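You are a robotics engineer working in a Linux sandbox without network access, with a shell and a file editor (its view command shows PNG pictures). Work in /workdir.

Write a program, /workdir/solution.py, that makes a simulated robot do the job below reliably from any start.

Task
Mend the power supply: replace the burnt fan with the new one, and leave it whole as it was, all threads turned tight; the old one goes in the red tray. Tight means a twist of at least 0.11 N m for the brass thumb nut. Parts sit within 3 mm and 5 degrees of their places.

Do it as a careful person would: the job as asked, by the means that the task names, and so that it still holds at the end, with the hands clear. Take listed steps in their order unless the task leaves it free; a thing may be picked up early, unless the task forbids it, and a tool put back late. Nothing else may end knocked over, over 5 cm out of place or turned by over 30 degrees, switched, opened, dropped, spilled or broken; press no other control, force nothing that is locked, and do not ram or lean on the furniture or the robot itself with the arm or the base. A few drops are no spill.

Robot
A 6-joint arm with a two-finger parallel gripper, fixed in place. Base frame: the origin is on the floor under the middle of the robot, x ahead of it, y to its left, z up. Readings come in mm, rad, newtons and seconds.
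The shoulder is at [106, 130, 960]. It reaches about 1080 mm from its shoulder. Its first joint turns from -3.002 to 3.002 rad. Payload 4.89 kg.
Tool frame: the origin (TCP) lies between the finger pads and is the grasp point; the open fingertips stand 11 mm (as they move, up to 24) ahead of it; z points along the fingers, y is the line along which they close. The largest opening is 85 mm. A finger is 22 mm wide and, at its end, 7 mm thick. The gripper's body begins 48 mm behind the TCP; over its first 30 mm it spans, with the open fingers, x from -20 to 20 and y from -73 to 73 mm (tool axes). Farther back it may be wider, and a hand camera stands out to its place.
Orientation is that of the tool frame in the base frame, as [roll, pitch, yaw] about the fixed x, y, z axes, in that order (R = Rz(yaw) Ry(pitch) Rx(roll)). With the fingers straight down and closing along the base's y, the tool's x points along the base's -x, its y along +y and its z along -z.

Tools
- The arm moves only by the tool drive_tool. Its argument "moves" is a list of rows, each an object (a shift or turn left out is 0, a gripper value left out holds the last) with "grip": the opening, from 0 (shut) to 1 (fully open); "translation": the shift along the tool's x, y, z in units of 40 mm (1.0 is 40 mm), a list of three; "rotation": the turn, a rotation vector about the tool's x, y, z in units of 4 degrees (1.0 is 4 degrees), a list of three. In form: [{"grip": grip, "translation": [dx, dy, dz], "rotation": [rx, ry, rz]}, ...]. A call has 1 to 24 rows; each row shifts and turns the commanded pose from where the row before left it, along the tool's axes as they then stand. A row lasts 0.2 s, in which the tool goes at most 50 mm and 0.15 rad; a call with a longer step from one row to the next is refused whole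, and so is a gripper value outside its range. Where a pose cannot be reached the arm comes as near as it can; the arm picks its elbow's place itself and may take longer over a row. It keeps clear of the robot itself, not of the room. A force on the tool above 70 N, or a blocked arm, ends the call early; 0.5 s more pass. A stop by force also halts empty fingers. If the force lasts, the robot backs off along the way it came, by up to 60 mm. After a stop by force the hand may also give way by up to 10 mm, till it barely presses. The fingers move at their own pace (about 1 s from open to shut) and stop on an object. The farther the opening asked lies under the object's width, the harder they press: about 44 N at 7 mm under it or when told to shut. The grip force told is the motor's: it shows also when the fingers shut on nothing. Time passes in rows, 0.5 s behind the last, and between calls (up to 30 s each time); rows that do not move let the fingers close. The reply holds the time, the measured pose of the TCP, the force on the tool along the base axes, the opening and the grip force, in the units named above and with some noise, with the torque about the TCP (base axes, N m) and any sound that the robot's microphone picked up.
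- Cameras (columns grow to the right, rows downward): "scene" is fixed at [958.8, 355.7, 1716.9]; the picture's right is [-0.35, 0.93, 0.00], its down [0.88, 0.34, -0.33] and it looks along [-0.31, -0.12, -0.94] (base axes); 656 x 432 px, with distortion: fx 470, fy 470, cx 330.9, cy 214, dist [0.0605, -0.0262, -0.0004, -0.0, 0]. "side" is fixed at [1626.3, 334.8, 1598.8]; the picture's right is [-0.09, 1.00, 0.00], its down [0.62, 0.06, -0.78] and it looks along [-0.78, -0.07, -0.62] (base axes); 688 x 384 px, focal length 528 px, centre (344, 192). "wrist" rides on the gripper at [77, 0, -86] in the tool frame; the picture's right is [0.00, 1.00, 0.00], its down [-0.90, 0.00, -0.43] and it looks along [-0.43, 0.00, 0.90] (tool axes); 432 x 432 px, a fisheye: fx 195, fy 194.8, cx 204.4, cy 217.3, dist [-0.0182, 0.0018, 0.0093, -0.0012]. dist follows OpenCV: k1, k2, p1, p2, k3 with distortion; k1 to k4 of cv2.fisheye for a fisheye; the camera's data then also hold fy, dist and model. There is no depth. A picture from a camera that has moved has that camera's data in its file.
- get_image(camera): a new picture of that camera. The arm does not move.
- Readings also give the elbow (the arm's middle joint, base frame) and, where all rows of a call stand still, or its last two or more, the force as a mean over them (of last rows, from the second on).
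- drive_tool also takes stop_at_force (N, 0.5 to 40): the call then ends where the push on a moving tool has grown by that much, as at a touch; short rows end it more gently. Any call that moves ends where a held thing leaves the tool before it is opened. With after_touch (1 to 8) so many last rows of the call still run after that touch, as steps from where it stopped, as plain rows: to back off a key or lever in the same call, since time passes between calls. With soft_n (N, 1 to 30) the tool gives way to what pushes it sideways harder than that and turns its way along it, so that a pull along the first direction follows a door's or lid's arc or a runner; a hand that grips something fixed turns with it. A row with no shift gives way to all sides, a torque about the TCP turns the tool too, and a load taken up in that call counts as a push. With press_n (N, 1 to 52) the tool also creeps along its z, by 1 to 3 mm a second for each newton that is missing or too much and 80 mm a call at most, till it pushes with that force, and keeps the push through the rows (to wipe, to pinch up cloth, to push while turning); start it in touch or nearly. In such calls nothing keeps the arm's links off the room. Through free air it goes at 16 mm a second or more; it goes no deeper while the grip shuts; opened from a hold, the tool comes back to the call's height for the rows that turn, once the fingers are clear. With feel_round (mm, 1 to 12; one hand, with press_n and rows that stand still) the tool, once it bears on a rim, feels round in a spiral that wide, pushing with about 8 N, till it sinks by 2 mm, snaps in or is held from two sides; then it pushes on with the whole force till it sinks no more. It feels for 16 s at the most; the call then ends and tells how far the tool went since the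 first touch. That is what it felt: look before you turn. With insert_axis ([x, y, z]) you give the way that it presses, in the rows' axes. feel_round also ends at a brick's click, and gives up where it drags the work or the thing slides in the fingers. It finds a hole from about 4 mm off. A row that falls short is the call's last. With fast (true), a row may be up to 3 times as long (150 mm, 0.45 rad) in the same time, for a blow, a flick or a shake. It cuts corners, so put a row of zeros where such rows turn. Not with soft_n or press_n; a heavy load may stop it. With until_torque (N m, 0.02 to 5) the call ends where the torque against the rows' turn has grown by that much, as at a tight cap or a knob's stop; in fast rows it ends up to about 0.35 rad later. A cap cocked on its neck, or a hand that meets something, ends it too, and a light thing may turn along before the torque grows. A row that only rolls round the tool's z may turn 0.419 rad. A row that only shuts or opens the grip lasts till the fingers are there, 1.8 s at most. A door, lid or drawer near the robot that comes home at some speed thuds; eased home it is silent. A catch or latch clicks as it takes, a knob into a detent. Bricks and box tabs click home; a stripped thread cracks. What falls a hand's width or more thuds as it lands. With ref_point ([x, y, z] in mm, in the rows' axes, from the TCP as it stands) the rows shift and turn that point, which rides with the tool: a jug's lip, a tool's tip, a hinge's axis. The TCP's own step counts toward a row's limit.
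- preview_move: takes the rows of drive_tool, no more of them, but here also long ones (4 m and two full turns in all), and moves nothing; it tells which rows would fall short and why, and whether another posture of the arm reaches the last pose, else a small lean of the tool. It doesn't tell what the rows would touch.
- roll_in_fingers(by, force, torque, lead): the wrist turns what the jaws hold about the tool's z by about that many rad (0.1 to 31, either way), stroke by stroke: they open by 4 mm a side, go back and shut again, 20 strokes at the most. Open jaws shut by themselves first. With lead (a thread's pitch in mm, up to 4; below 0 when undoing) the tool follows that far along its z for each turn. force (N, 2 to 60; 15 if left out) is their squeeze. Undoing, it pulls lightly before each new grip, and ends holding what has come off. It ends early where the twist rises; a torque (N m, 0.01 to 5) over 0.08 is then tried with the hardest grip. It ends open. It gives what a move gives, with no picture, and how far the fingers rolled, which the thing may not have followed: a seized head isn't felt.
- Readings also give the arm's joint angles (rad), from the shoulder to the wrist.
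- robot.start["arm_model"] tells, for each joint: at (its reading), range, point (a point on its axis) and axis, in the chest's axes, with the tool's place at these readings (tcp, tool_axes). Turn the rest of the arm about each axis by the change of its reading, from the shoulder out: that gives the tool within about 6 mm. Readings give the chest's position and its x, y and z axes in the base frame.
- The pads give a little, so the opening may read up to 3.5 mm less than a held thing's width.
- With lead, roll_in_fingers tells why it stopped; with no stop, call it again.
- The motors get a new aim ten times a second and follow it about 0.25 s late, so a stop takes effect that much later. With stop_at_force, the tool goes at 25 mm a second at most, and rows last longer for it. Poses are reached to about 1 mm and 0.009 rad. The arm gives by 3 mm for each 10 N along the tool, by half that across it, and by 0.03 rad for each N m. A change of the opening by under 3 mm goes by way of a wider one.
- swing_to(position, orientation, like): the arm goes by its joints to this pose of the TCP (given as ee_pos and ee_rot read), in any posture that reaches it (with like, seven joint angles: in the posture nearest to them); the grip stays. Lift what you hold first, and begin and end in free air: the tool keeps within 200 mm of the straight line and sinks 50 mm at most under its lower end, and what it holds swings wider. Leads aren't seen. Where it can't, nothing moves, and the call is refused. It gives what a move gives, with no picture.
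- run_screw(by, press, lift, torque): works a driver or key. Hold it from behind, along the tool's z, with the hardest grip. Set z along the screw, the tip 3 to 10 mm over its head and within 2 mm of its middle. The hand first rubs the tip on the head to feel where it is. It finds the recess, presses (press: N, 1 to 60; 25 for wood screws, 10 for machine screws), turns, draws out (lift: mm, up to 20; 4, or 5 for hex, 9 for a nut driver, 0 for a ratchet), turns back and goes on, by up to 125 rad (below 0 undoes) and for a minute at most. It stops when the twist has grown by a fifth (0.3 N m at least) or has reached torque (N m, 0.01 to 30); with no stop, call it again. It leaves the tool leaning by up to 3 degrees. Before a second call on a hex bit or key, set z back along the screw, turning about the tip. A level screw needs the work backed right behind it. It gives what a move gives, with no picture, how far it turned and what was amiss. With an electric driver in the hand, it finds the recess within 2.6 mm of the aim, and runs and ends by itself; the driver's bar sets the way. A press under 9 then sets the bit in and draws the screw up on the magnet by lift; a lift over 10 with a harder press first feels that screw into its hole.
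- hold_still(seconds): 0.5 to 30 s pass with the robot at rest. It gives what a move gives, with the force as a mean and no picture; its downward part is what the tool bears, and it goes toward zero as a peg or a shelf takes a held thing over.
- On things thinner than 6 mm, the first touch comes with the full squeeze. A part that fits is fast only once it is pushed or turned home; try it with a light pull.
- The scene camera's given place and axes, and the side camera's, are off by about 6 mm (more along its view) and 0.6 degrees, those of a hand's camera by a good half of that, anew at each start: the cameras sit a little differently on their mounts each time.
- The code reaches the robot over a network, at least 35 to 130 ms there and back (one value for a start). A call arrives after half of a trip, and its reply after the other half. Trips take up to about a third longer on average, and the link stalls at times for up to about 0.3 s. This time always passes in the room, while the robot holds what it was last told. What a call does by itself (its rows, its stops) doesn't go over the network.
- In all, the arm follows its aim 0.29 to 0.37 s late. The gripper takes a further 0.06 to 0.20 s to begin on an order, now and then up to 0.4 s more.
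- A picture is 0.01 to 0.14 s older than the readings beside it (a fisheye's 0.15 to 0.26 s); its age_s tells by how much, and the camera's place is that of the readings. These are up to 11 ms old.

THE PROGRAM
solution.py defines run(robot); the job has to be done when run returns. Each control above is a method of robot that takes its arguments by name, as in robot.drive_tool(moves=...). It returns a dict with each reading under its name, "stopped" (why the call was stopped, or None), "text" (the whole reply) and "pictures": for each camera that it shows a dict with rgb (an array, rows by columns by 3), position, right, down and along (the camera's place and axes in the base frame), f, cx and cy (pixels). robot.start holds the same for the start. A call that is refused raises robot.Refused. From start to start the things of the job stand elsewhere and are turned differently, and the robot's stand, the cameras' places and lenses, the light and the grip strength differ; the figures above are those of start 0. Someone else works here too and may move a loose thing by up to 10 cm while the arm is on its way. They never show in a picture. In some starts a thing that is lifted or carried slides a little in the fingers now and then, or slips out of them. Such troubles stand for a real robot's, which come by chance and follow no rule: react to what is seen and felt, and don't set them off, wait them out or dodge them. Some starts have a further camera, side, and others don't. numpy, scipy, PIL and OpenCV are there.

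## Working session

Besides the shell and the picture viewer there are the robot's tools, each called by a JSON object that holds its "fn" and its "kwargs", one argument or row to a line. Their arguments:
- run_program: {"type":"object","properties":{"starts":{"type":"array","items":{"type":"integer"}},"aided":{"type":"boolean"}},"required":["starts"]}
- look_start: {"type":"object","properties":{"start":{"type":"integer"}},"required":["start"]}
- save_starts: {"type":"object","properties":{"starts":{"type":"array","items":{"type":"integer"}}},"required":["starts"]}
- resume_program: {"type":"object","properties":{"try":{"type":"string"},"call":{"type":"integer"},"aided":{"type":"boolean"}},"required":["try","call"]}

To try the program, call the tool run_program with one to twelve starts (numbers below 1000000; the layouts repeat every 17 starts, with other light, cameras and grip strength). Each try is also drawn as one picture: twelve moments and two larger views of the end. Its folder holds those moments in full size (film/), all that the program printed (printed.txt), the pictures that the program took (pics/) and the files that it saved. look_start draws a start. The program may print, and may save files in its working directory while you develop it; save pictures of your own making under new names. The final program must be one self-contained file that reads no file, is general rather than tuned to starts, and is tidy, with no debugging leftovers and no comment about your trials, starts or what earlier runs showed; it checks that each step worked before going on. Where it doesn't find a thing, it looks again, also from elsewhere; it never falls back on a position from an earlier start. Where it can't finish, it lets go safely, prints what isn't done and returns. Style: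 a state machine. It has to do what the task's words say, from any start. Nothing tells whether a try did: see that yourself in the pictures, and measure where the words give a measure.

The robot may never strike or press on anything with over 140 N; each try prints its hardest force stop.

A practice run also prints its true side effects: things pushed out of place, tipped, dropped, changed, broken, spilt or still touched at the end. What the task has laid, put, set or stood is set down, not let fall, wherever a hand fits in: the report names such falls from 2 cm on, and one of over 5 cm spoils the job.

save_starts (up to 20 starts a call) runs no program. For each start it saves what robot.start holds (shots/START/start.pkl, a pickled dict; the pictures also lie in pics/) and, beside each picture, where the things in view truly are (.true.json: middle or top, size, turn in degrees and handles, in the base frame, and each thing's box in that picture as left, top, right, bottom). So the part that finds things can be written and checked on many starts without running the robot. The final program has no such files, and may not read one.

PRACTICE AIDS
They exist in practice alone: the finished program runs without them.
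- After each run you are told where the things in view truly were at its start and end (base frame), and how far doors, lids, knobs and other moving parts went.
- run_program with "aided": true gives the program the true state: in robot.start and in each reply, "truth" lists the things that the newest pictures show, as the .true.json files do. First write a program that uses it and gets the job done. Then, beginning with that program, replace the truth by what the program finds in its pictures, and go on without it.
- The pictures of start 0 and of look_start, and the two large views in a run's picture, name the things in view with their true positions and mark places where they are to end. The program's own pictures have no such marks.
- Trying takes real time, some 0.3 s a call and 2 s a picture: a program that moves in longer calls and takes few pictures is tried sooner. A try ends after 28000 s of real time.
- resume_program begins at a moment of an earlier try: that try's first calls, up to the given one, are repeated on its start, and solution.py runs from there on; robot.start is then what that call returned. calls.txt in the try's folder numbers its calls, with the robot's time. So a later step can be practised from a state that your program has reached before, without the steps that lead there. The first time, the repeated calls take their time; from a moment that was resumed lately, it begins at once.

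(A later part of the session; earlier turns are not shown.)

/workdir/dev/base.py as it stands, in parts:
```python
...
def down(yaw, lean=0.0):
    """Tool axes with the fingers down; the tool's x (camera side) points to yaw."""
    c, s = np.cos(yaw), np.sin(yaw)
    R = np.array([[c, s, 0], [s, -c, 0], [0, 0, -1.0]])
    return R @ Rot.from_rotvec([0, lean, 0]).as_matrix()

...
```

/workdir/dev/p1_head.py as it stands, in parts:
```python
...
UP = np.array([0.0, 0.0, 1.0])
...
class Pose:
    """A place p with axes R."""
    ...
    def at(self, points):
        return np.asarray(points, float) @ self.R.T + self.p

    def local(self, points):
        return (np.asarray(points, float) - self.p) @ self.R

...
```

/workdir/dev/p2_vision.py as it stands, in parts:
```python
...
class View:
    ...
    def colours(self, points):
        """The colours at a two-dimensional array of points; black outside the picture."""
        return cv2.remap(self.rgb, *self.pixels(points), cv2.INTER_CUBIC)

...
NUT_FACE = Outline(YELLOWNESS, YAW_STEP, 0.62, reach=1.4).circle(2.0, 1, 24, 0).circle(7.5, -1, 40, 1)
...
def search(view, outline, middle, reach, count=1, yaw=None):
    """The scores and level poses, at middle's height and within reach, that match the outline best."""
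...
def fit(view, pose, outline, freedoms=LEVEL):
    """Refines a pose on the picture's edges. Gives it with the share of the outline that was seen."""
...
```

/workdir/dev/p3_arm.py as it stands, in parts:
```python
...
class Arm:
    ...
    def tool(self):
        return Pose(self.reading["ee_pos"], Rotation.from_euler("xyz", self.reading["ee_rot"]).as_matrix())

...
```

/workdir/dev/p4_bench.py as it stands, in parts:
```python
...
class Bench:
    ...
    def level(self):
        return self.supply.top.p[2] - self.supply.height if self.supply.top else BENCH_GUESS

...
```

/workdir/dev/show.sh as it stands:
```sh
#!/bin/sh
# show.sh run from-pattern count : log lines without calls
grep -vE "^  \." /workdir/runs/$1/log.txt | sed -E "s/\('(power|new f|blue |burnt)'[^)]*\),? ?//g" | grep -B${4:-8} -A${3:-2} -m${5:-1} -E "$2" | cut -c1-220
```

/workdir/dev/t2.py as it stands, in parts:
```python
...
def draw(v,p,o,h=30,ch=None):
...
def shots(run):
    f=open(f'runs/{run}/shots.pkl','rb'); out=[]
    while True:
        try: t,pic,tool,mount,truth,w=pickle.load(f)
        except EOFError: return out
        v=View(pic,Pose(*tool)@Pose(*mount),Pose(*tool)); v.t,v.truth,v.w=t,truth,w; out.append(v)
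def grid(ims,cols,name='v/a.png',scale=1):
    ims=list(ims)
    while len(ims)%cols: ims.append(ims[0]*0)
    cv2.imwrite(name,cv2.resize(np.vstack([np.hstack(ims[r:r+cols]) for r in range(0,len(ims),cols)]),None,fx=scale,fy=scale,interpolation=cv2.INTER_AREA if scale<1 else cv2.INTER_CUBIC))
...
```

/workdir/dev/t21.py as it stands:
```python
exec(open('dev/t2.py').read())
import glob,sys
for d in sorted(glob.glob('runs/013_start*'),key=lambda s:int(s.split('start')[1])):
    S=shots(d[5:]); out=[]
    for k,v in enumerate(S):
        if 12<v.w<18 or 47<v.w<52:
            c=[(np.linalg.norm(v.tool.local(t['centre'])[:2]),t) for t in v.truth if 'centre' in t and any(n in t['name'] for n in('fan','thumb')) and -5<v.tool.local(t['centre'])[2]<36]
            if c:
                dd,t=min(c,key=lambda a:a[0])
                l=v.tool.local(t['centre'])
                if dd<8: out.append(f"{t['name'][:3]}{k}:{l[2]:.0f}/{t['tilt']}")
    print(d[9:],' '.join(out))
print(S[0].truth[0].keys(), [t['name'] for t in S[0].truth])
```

```bash
cd /workdir && for s in 8 5 14; do echo == $s; grep -B9 -A9 -m1 feel_round runs/013_start$s/log.txt | sed -E "s/\('(blue |burnt|brass)'[^)]*\),? ?//g" | cut -c1-200; done
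```

```text
== 8
  . 628.8 drive 1 {} [732.8, 395.7, 857.6] [3.135, 0.0, 2.197] F [-0.5, -0.9, -0.5] Tz 0.03 w 50.2 43.2 j7 1.304  
  . 629.7 drive 1 {} [731.9, 395.9, 857.7] [3.135, 0.0, 2.197] F [0.2, -0.2, 0.4] Tz -0.01 w 50.2 43.3 j7 1.304  
  . 630.6 drive 1 {} [731.9, 395.9, 857.6] [3.135, 0.0, 2.197] F [0.3, 0.0, 0.3] Tz -0.02 w 50.2 43.0 j7 1.304  
  . 631.5 drive 1 {} [731.8, 395.9, 858.6] [-3.142, 0.007, 2.198] F [-0.6, 1.0, 0.5] Tz 0.02 w 50.2 43.0 j7 1.307  
  . 632.4 drive 1 {} [731.9, 395.9, 856.6] [3.141, -0.005, 2.197] F [-0.2, -0.5, 0.0] Tz -0.02 w 50.2 42.8 j7 1.304  
  . 633.4 drive 1 {} [733.1, 394.9, 856.5] [3.141, -0.005, 2.197] F [-0.1, -0.2, -0.3] Tz 0.04 w 50.2 43.1 j7 1.302  
  . 634.3 drive 1 {} [731.9, 395.0, 856.6] [3.141, -0.005, 2.197] F [-0.5, -0.4, -0.7] Tz -0.04 w 50.2 43.1 j7 1.302  
  . 635.2 drive 1 {} [732.6, 395.8, 856.1] [3.141, -0.005, 2.197] F [-1.5, -0.8, -0.2] Tz 0.0 w 50.2 43.4 j7 1.302  
  . 637.5 drive 16 {'stop_at_force': 3.0} [732.4, 395.3, 854.0] [-3.14, -0.005, 2.197] F [-0.4, 0.3, 0.3] Tz 0.04 w 50.2 43.1 j7 1.302 stopped in row 9: the force on the tool changed by as much as was
  . 655.8 drive 24 {'press_n': 8, 'feel_round': 3} [730.3, 392.3, 839.7] [-3.136, 0.0, 2.18] F [-3.5, 2.7, 8.1] Tz -0.02 w 50.2 43.3 j7 1.318  the tool went since the first touch: [-1.9, -3.3, -0.1]
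  . 658.0 drive 1 {} [730.2, 392.3, 839.7] [-3.136, 0.0, 2.18] F [0.5, 0.1, 0.0] Tz -0.01 w 58.8 0.1 j7 1.318  
  . 660.0 drive 6 {'stop_at_force': 8.0} [731.2, 391.1, 866.7] [-3.136, 0.0, 2.18] F [-1.0, 0.1, 0.5] Tz 0.01 w 58.8 0.1 j7 1.316  
  . 660.9 drive 1 {'stop_at_force': 8.0} [731.2, 391.1, 869.7] [-3.136, 0.0, 2.18] F [0.1, 0.2, 0.3] Tz 0.02 w 58.8 0.0 j7 1.316  
  . 662.4 drive 1 {} [731.2, 391.1, 869.7] [-3.136, 0.0, 2.18] F [-0.1, 0.3, 0.4] Tz 0.01 w 61.5 0.1 j7 1.316  
  . 663.4 drive 1 {} [731.5, 395.1, 868.5] [-3.136, 0.0, 2.197] F [-0.9, 0.3, -0.1] Tz 0.01 w 61.5 0.0 j7 1.304  
  . 664.3 drive 1 {} [731.5, 395.1, 868.6] [-3.136, 0.0, 2.197] F [0.0, -0.3, 0.5] Tz 0.01 w 61.5 0.0 j7 1.304  
  # shot 37 [('power', [705.0, 427.0, 791.0], -54.0, 0), ('new f', [730.0, 394.0, 808.0], -54.0, 0), ]
    search LID_EDGE 110 [(0.78, [712.0, 415.0, 798.0])]
    search GUARD_FACE 11 [(0.7, [729.0, 392.0, 826.0])]
== 5
  # shot 66 [('power', [577.0, 544.0, 791.0], -50.0, 0), ('new f', [605.0, 512.0, 808.0], -50.0, 0), ]
    fit GUARD_FACE [0, 1, 2, 4, 5] [606.56 511.1  855.85] 130.2 tilt 0.8 share 0.69 tool [ 0.37  0.38 14.65]
    search LID_EDGE 110 [(0.82, [584.0, 538.0, 798.0])]
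  . 795.5 drive 3 {'stop_at_force': 8.0} [604.8, 510.9, 858.3] [3.138, 0.0, 2.261] F [0.2, -0.9, -0.4] Tz -0.03 w 49.8 42.1 j7 1.452  
  . 796.4 drive 1 {} [606.1, 511.6, 858.2] [3.138, 0.0, 2.261] F [-0.6, 0.3, 0.6] Tz 0.0 w 49.8 42.2 j7 1.452  
  . 797.2 drive 1 {} [606.1, 511.6, 858.1] [3.138, 0.0, 2.271] F [0.3, -0.1, 0.9] Tz -0.01 w 49.8 41.5 j7 1.443  
  . 798.1 drive 1 {} [605.3, 512.6, 858.3] [3.138, 0.0, 2.271] F [0.2, -0.1, 0.0] Tz 0.0 w 49.8 41.7 j7 1.445  
  . 799.0 drive 1 {} [606.0, 511.5, 858.2] [3.138, 0.0, 2.262] F [0.2, 0.1, 0.6] Tz 0.0 w 49.8 41.9 j7 1.452  
  . 801.7 drive 16 {'stop_at_force': 3.0} [605.4, 511.2, 854.5] [3.138, 0.0, 2.262] F [0.8, -0.7, 0.9] Tz 0.01 w 49.8 41.6 j7 1.452 stopped in row 11: the force on the tool changed by as much as was a
  . 808.5 drive 24 {'press_n': 8, 'feel_round': 3} [603.4, 510.1, 840.6] [3.129, 0.0, 2.271] F [0.3, -0.4, -0.2] Tz 0.0 w 49.8 41.8 j7 1.443 stopped in row 24: it sank and bears again, or is held from
  . 809.8 drive 1 {} [604.0, 509.2, 840.6] [3.127, 0.0, 2.271] F [0.4, 0.3, -0.4] Tz 0.01 w 59.0 0.1 j7 1.443  
  . 811.6 drive 6 {'stop_at_force': 8.0} [603.9, 509.2, 870.6] [3.127, 0.0, 2.271] F [-0.3, 0.5, 0.6] Tz 0.01 w 59.0 0.1 j7 1.443  
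  . 812.5 drive 1 {} [603.8, 509.3, 870.5] [3.127, 0.0, 2.271] F [-1.3, 0.6, 0.8] Tz 0.0 w 61.7 0.1 j7 1.443  
  . 813.4 drive 1 {} [606.0, 512.1, 869.8] [-3.14, -0.001, 2.271] F [0.4, -0.2, 0.1] Tz -0.02 w 61.7 0.1 j7 1.445  
  . 814.2 drive 1 {} [605.9, 512.0, 870.1] [-3.14, -0.001, 2.271] F [0.4, 0.2, -0.3] Tz -0.03 w 61.7 0.1 j7 1.443  
  # shot 67 [('power', [577.0, 543.0, 791.0], -50.0, 0), ('new f', [604.0, 511.0, 808.0], -50.0, 0), ]
    search LID_EDGE 110 [(0.75, [587.0, 532.0, 798.0])]
    search GUARD_FACE 11 [(0.73, [604.0, 510.0, 826.0])]
    fit GUARD_FACE [0, 1, 5] [603.62 510.12 825.94] -49.9 tilt 0.0 share 0.73 tool [-0.02 -2.88 44.16]
== 14
  . 675.7 drive 1 {} [679.0, 492.7, 857.9] [-3.14, -0.002, 2.651] F [0.1, 0.0, -0.3] Tz -0.04 w 49.9 49.7 j7 0.993  
  . 676.7 drive 1 {} [679.0, 492.7, 857.9] [-3.14, -0.002, 2.643] F [-0.1, -0.1, 0.0] Tz -0.02 w 49.9 50.1 j7 1.002  
  . 677.7 drive 1 {} [678.5, 491.9, 857.8] [-3.14, -0.002, 2.643] F [0.6, 0.5, -0.8] Tz 0.03 w 49.9 50.1 j7 1.002  
  . 678.7 drive 1 {} [679.2, 492.7, 857.8] [-3.14, -0.002, 2.651] F [-1.0, -0.6, -1.0] Tz -0.01 w 49.9 49.8 j7 0.993  
  . 679.7 drive 1 {} [679.2, 492.6, 857.9] [-3.14, -0.002, 2.651] F [-0.1, -0.2, -0.1] Tz -0.02 w 49.9 49.9 j7 0.993  
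  . 680.7 drive 1 {} [678.4, 491.9, 857.9] [-3.14, -0.002, 2.651] F [-0.1, -0.3, -0.2] Tz 0.03 w 49.9 49.6 j7 0.993  
  . 681.7 drive 1 {} [678.3, 491.9, 856.8] [-3.14, -0.002, 2.642] F [0.2, -0.2, -1.4] Tz -0.03 w 49.9 50.1 j7 1.002  
  . 682.7 drive 1 {} [679.0, 492.8, 859.1] [-3.14, -0.002, 2.651] F [-0.4, 0.2, -0.2] Tz 0.01 w 49.9 49.8 j7 0.993  
  . 685.8 drive 16 {'stop_at_force': 3.0} [679.9, 492.5, 855.5] [-3.138, -0.002, 2.651] F [-0.3, -0.1, 0.3] Tz -0.01 w 49.9 50.5 j7 0.991 stopped in row 12: the force on the tool changed by as much as
  . 689.7 drive 24 {'press_n': 8, 'feel_round': 3} [678.8, 492.5, 840.9] [-3.134, 0.006, 2.656] F [-0.5, 0.7, 0.1] Tz 0.02 w 49.9 49.9 j7 0.99 stopped in row 17: it sank and bears again, or is held fr
  . 691.6 drive 1 {} [678.8, 492.6, 840.9] [-3.135, 0.005, 2.658] F [-0.8, 0.7, 0.1] Tz 0.04 w 58.9 0.1 j7 0.99  
  . 693.6 drive 6 {'stop_at_force': 8.0} [679.4, 493.1, 869.5] [-3.135, 0.005, 2.658] F [0.9, 0.6, 0.6] Tz 0.0 w 58.9 0.2 j7 0.99  
  . 695.2 drive 1 {} [679.5, 493.0, 869.5] [-3.135, 0.005, 2.658] F [-0.1, 0.4, 0.5] Tz 0.01 w 61.8 0.1 j7 0.99  
  . 696.3 drive 1 {} [678.2, 492.9, 870.4] [-3.138, -0.004, 2.65] F [0.0, -0.1, -0.7] Tz -0.01 w 61.8 0.0 j7 0.997  
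  . 697.3 drive 1 {} [678.2, 492.9, 870.4] [-3.138, -0.004, 2.65] F [-0.1, -0.2, -0.5] Tz 0.0 w 61.8 0.1 j7 0.997  
  # shot 37 [('power', [641.0, 511.0, 791.0], -28.0, 0), ('new f', [678.0, 493.0, 808.0], 152.0, 0), ]
    search LID_EDGE 110 [(0.74, [654.0, 506.0, 798.0])]
    search GUARD_FACE 11 [(0.73, [680.0, 492.0, 826.0])]
    fit GUARD_FACE [0, 1, 5] [678.81 492.42 826.34] -27.7 tilt 0.0 share 0.66 tool [-0.94  0.02 44.06]
```

```bash
cd /workdir && cat > dev/t22.py <<'E'
exec(open('dev/t2.py').read())
import glob,sys
for d in sorted(glob.glob(f'runs/{sys.argv[1]}_start*'),key=lambda s:int(s.split('start')[1])):
    S=shots(d[5:]); out=[]; last=None
    for k,v in enumerate(S):
        for t in v.truth:
            if t['name'].startswith('power sup'):
                c=(*t['centre'][:2],t['yaw'])
                if c!=last: out.append(f"t{v.t:.0f}:{c[0]:.0f},{c[1]:.0f},{c[2]:.0f}")
                last=c
    print(d[9:],' '.join(out))
E
python3 dev/t22.py 013; for s in 4 5 16 14 6; do echo == $s; sed -n '/STATE tighten/,/# shot/p' runs/013_start$s/log.txt | grep -E "^  \." | grep -E "roll_| w 1[45]" | sed -E 's/\{[^}]*\}//' | cut -c1-175; done | head -75
```

```text
start1 t8:717,519,-48
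start2 t9:659,522,-44
start3 t9:591,567,-31 t229:591,566,-31 t443:592,566,-31
start4 t9:673,532,-28 t228:673,531,-28 t446:674,531,-28
start5 t8:577,544,-49 t446:577,544,-50 t814:577,543,-50 t1051:577,542,-51 t1277:576,542,-52
start6 t9:908,-87,-128 t234:907,-87,-128 t867:907,-87,-129
start7 t8:592,570,-55
start8 t10:706,430,-54 t664:705,427,-54 t952:704,423,-58 t1163:703,423,-58 t1599:703,422,-59
start9 t8:543,513,-31 t476:543,512,-31
start14 t9:641,512,-27 t277:641,512,-28 t495:641,511,-28 t973:641,509,-28
start15 t9:572,597,-6
start16 t9:703,510,-13 t232:703,509,-13 t849:703,510,-13 t1061:702,510,-13
== 4
  . 744.6 roll_ 0  [737.6, 519.5, 853.9] [3.141, 0.009, 1.063] F [-0.5, -0.2, -0.7] Tz 0.01 w 23.4 0.0 j7 2.576  fingers rolled: 17.279 | strokes: 7
  . 805.7 roll_ 0  [737.9, 519.7, 851.8] [-3.131, -0.009, 1.063] F [-0.1, -0.4, 0.6] Tz 0.01 w 23.4 0.1 j7 2.573  fingers rolled: 15.708 | strokes: 6
  . 841.5 roll_ 0  [738.1, 519.6, 851.3] [3.133, -0.017, 2.824] F [0.4, -1.3, 0.1] Tz 0.0 w 23.8 0.0 j7 0.808 the twist at the wrist rose to the torque asked for fingers rolle
  . 843.0 drive 1  [738.1, 519.6, 851.3] [3.133, -0.017, 2.826] F [0.1, 0.4, -1.1] Tz 0.05 w 15.6 42.7 j7 0.806  
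  . 843.9 drive 1  [738.1, 519.6, 851.3] [3.133, -0.017, 2.794] F [0.2, 0.0, 0.0] Tz 0.15 w 15.6 42.8 j7 0.84  
  . 844.8 drive 1  [738.1, 519.5, 851.3] [3.133, -0.016, 2.751] F [-1.8, -1.5, 0.9] Tz 0.16 w 15.6 42.8 j7 0.881  
  . 845.7 drive 1  [738.0, 519.5, 851.3] [3.131, -0.016, 2.71] F [-0.3, -0.2, 0.0] Tz 0.18 w 15.6 42.7 j7 0.922  
  . 947.7 roll_ 0  [683.9, 503.0, 855.5] [-3.133, 0.005, 1.068] F [-0.1, 0.1, 0.0] Tz -0.02 w 23.2 0.1 j7 2.583  fingers rolled: 17.279 | strokes: 7
  . 1008.5 roll_ 0  [684.1, 503.1, 854.3] [-3.125, -0.002, 1.054] F [0.4, -0.2, -0.8] Tz 0.0 w 23.2 0.1 j7 2.592  fingers rolled: 15.708 | strokes: 6
  . 1044.2 roll_ 0  [684.2, 502.8, 853.5] [3.131, -0.023, -3.122] F [0.8, -0.1, 0.2] Tz -0.03 w 23.6 0.0 j7 0.485 the twist at the wrist rose to the torque asked for fingers r
  . 1045.5 drive 1  [684.2, 502.8, 853.5] [3.131, -0.023, -3.122] F [1.2, 0.4, 0.4] Tz 0.01 w 15.8 42.8 j7 0.485  
  . 1046.3 drive 1  [684.2, 502.8, 853.5] [3.133, -0.023, 3.128] F [-0.2, -0.9, 1.2] Tz 0.2 w 15.8 42.3 j7 0.518  
  . 1047.2 drive 1  [684.2, 502.8, 853.5] [3.133, -0.021, 3.087] F [0.2, -0.6, 0.5] Tz 0.17 w 15.8 42.6 j7 0.559  
== 5
  . 945.2 roll_ 0  [631.6, 506.4, 854.2] [-3.129, -0.007, 1.046] F [-0.1, -0.1, -0.2] Tz 0.03 w 23.2 0.0 j7 2.641  fingers rolled: 16.93 | strokes: 6
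  . 1006.1 roll_ 0  [631.2, 506.0, 853.6] [-3.14, -0.005, 1.033] F [0.2, -0.3, 0.2] Tz 0.03 w 23.2 0.0 j7 2.656  fingers rolled: 15.708 | strokes: 6
  . 1041.5 roll_ 0  [631.8, 505.9, 853.4] [3.133, -0.005, 2.77] F [-0.8, -0.8, 0.9] Tz -0.01 w 23.3 0.2 j7 0.918 the twist at the wrist rose to the torque asked for fingers ro
  . 1042.7 drive 1  [631.8, 505.9, 853.5] [3.133, -0.005, 2.77] F [-0.9, 0.6, 0.7] Tz 0.03 w 15.3 42.2 j7 0.916  
  . 1043.6 drive 1  [631.7, 505.9, 853.5] [3.133, -0.003, 2.74] F [-0.3, -0.9, -0.1] Tz 0.16 w 15.3 42.7 j7 0.946  
  . 1044.5 drive 1  [631.7, 505.9, 853.5] [3.133, -0.004, 2.698] F [1.3, 0.8, 0.0] Tz 0.17 w 15.3 42.0 j7 0.988  
  . 1167.5 roll_ 0  [574.8, 512.4, 853.6] [-3.135, -0.009, 1.023] F [0.5, 0.5, -0.4] Tz -0.01 w 23.3 0.1 j7 2.714  fingers rolled: 16.93 | strokes: 6
  . 1229.5 roll_ 0  [574.2, 512.3, 852.2] [3.134, -0.005, 1.023] F [-0.8, 0.0, 0.4] Tz 0.01 w 23.3 0.0 j7 2.717  fingers rolled: 15.708 | strokes: 6
  . 1265.2 roll_ 0  [574.7, 512.1, 851.2] [-3.14, 0.009, 2.77] F [-0.5, 0.2, -0.3] Tz 0.0 w 23.6 0.1 j7 0.972 the twist at the wrist rose to the torque asked for fingers rolle
  . 1266.4 drive 1  [574.7, 512.1, 851.2] [-3.14, 0.009, 2.771] F [0.6, -0.7, 0.5] Tz -0.03 w 15.6 42.7 j7 0.97  
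  . 1267.3 drive 1  [574.7, 512.1, 851.2] [3.142, 0.011, 2.737] F [1.1, 0.4, -0.1] Tz 0.2 w 15.6 42.5 j7 1.005  
  . 1268.1 drive 1  [574.7, 512.1, 851.2] [-3.141, 0.01, 2.695] F [-1.7, -1.2, 0.6] Tz 0.15 w 15.6 42.4 j7 1.047  
  . 1269.0 drive 1  [574.7, 512.0, 851.2] [-3.14, 0.009, 2.653] F [-1.1, 2.5, 1.1] Tz 0.19 w 15.6 43.1 j7 1.087  
  . 1269.9 drive 1  [574.7, 512.0, 851.2] [-3.14, 0.009, 2.618] F [-2.5, -1.4, 0.2] Tz 0.22 w 15.6 42.8 j7 1.122  
== 16
  . 738.7 roll_ 0  [767.9, 515.4, 854.4] [-3.135, -0.012, 0.999] F [-0.1, 0.7, 0.0] Tz 0.01 w 23.0 0.1 j7 2.615  fingers rolled: 17.628 | strokes: 7
  . 800.3 roll_ 0  [767.1, 515.6, 853.9] [3.129, -0.018, 0.995] F [0.0, 0.2, -0.4] Tz 0.04 w 23.0 0.1 j7 2.623  fingers rolled: 15.708 | strokes: 6
  . 836.2 roll_ 0  [766.9, 515.7, 854.3] [3.134, 0.019, -2.812] F [0.5, 0.1, 0.7] Tz 0.01 w 23.6 0.0 j7 0.147 the twist at the wrist rose to the torque asked for fingers rolle
  . 837.8 drive 1  [766.9, 515.6, 854.3] [3.134, 0.019, -2.812] F [0.1, 1.1, -0.3] Tz 0.07 w 15.4 45.7 j7 0.145  
  . 838.7 drive 1  [766.9, 515.7, 854.3] [3.136, 0.019, -2.85] F [1.6, 0.1, -0.7] Tz 0.15 w 15.4 45.5 j7 0.185  
  . 839.7 drive 1  [766.9, 515.7, 854.3] [3.137, 0.019, -2.883] F [0.3, -1.7, 0.8] Tz 0.14 w 15.4 46.4 j7 0.218  
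  . 840.6 drive 1  [767.0, 515.7, 854.3] [3.134, 0.017, -2.925] F [1.4, -2.0, 0.2] Tz 0.14 w 15.4 46.1 j7 0.258  
  . 841.5 drive 1  [766.9, 515.8, 854.3] [3.135, 0.017, -2.966] F [1.3, -1.2, -0.4] Tz 0.21 w 15.4 45.7 j7 0.3  
  . 842.5 drive 1  [766.9, 515.8, 854.3] [3.136, 0.018, -3.006] F [-0.9, -0.9, 0.5] Tz 0.21 w 15.4 45.8 j7 0.34  
  . 952.4 roll_ 0  [719.8, 485.4, 855.6] [-3.131, -0.009, 1.019] F [0.3, -1.0, -0.1] Tz -0.02 w 23.0 0.0 j7 2.588  fingers rolled: 17.628 | strokes: 7
  . 1014.8 roll_ 0  [719.2, 485.3, 854.5] [3.138, -0.012, 1.011] F [0.9, 0.1, 1.0] Tz 0.0 w 23.0 0.1 j7 2.599  fingers rolled: 15.708 | strokes: 6
  . 1050.2 roll_ 0  [719.4, 485.0, 854.1] [3.129, 0.01, -2.808] F [0.0, -0.4, 0.0] Tz 0.03 w 23.6 0.0 j7 0.133 the twist at the wrist rose to the torque asked for fingers roll
  . 1051.7 drive 1  [719.3, 485.0, 854.1] [3.129, 0.01, -2.806] F [1.0, -0.6, -0.2] Tz 0.03 w 15.5 45.7 j7 0.133  
  . 1052.7 drive 1  [719.3, 485.0, 854.1] [3.129, 0.011, -2.842] F [-0.1, 0.8, -0.8] Tz 0.21 w 15.5 45.7 j7 0.166  
  . 1053.6 drive 1  [719.3, 485.0, 854.1] [3.131, 0.01, -2.882] F [-1.2, 0.6, 0.9] Tz 0.18 w 15.5 45.4 j7 0.208  
== 14
  . 860.8 roll_ 0  [705.9, 498.7, 854.5] [3.137, 0.003, 1.089] F [-0.8, 0.4, -0.6] Tz -0.01 w 23.2 0.0 j7 2.548  fingers rolled: 17.279 | strokes: 7
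  . 925.3 roll_ 0  [705.4, 498.3, 852.5] [3.133, 0.002, 0.916] F [-0.1, 0.1, 0.0] Tz 0.0 w 23.2 0.1 j7 2.721  fingers rolled: 15.882 | strokes: 6
  . 962.1 roll_ 0  [705.5, 498.3, 852.1] [-3.141, 0.006, 2.194] F [-0.1, -0.2, 0.1] Tz -0.03 w 23.6 0.2 j7 1.442 the twist at the wrist rose to the torque asked for fingers ro
  . 963.6 drive 1  [705.5, 498.3, 852.2] [-3.141, 0.006, 2.194] F [-0.5, 0.1, 0.8] Tz 0.03 w 15.5 52.4 j7 1.442  
  . 964.6 drive 1  [705.5, 497.9, 852.2] [3.141, 0.003, 2.161] F [1.8, 0.9, 0.1] Tz 0.17 w 15.5 52.3 j7 1.473  
  . 965.6 drive 1  [705.5, 497.8, 852.2] [-3.141, 0.006, 2.119] F [3.3, -1.6, -0.2] Tz 0.19 w 15.5 51.0 j7 1.517  
== 6
  . 759.0 roll_ 0  [884.6, -148.3, 854.7] [3.141, -0.006, 0.211] F [-0.3, -0.3, -0.1] Tz -0.01 w 23.4 0.1 j7 2.59  fingers rolled: 16.406 | strokes: 6
  . 820.1 roll_ 0  [883.8, -148.1, 853.3] [3.131, -0.003, 0.215] F [0.1, 0.5, -0.1] Tz -0.01 w 23.4 0.0 j7 2.59  fingers rolled: 15.708 | strokes: 6
  . 855.8 roll_ 0  [883.8, -148.0, 853.0] [3.138, 0.007, 1.431] F [0.1, 0.1, -0.6] Tz -0.06 w 23.7 0.0 j7 1.374 the twist at the wrist rose to the torque asked for fingers rol
  . 857.2 drive 1  [883.8, -148.0, 853.0] [3.138, 0.007, 1.431] F [-0.5, 1.0, 0.7] Tz 0.02 w 15.7 40.6 j7 1.374  
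  . 858.1 drive 1  [883.8, -148.0, 853.0] [3.138, 0.007, 1.4] F [0.8, -0.4, 0.8] Tz 0.17 w 15.7 40.6 j7 1.407  
  . 859.0 drive 1  [883.8, -148.0, 853.0] [3.138, 0.007, 1.356] F [2.1, -0.5, 0.9] Tz 0.11 w 15.7 40.6 j7 1.449  
  . 860.0 drive 1  [883.8, -148.0, 853.0] [3.14, 0.007, 1.319] F [-1.3, 1.2, 0.3] Tz 0.18 w 15.7 40.8 j7 1.485  
  . 860.9 drive 1  [883.8, -148.0, 853.0] [3.138, 0.009, 1.279] F [0.4, -0.6, -0.4] Tz 0.17 w 15.7 40.3 j7 1.525  
```

```bash
cd /workdir
cat > dev/t23.py <<'E'
exec(open('dev/t2.py').read())
import glob,sys
rows=[]; ims=[]
for d in sorted(glob.glob('runs/013_start*'),key=lambda s:int(s.split('start')[1])):
    S=shots(d[5:])
    for k,v in enumerate(S[8:],8):
        for t in v.truth:
            if 'thumb' in t['name'] and t['tilt']<3:
                top=np.array(t['centre'])+6*UP; l=v.tool.local(top)
                if 25<l[2]<70 and -30<l[0]<70 and abs(l[1])<50 and v.w>55:
                    (sc,p),=search(v,NUT_FACE,top,2); p,sh=fit(v,p,NUT_FACE)
                    a=np.arange(24)*np.pi/12; ring=np.array([np.c_[r*np.cos(a),r*np.sin(a),0*a] for r in (3.5,4.5,5.5)])
                    c=v.colours(p.at(ring)).mean((0,1))
                    rows.append((int(d.split('start')[1]),k,*l,sc,sh,*c,*(p.p-top)[:2]))
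R=np.array(rows)
for lo,hi in((-30,-10),(-10,10),(10,30),(30,70)):
    m=R[(R[:,2]>lo)&(R[:,2]<=hi)]
    print(lo,hi,len(m),'score',np.percentile(m[:,5],[0,10,50,100]),'share',np.percentile(m[:,6],[0,10,50]),'b/r',np.percentile(m[:,9]/m[:,7],[0,50,90,100]),'g/r',np.percentile(m[:,8]/m[:,7],[0,50,100]),'r',np.percentile(m[:,7],[0,50,100]))
for run,k,p in(('013_start2',49,(566.9,674.3,761)),('013_start5',22,(546.9,718.4,762))):
    v=shots(run)[k]; print(v.colours(Pose.level(p,0).at(ring)).mean((0,1))); ims.append(draw(v,Pose.level(p,0),NUT_FACE))
m=R[(R[:,2]>30)]
for r in list(m[np.argsort(m[:,5])[:3]])+list(m[np.argsort(-m[:,9]/m[:,7])[:3]]):
    v=shots(f'013_start{int(r[0])}')[int(r[1])]; print(r); p=Pose.level(v.tool.at(r[2:5]),0); ims.append(draw(v,fit(v,p,NUT_FACE)[0],NUT_FACE,15))
grid(ims,4)
E
python3 dev/t23.py | grep -v swell
```

```text
-30 -10 71 score [0.77 0.84 0.89 0.91] share [0.58 0.69 0.8 ] b/r [0.21 0.25 0.28 0.29] g/r [0.76 0.81 0.86] r [ 87.34 111.39 131.2 ]
-10 10 41 score [0.6 0.7 0.8 0.9] share [0.34 0.5  0.58] b/r [0.2  0.24 0.28 0.65] g/r [0.75 0.8  1.  ] r [ 79.95 108.73 255.75]
10 30 46 score [0.63 0.7  0.79 0.92] share [0.42 0.5  0.56] b/r [0.18 0.23 0.26 0.28] g/r [0.75 0.8  0.86] r [ 67.02  90.97 195.29]
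30 70 147 score [0.78 0.82 0.87 0.93] share [0.5  0.61 0.73] b/r [0.2  0.25 0.3  0.32] g/r [0.74 0.8  0.87] r [ 70.7  126.76 199.4 ]
[156.63 167.91 163.91]
[161.49 164.22 153.11]
[ 5.   54.   30.03 21.55 61.17  0.78  0.56 81.59 64.2  16.61 -0.95  0.17]
[ 14.    50.    44.39  21.47  58.92   0.79   0.59 102.13  76.1   20.64  -0.07  -0.35]
[ 5.   67.   45.6  20.4  60.11  0.8   0.72 87.61 68.82 18.47 -0.67  0.11]
[  3.    17.    44.42 -21.66  59.51   0.92   0.83 151.87 131.8   49.14  -0.02   0.07]
[  3.    13.    44.06 -21.92  59.02   0.91   0.8  142.98 123.86  45.62   0.26   0.31]
[  8.    31.    45.06 -22.33  59.29   0.92   0.84 179.67 154.77  57.11   0.43   0.59]
```

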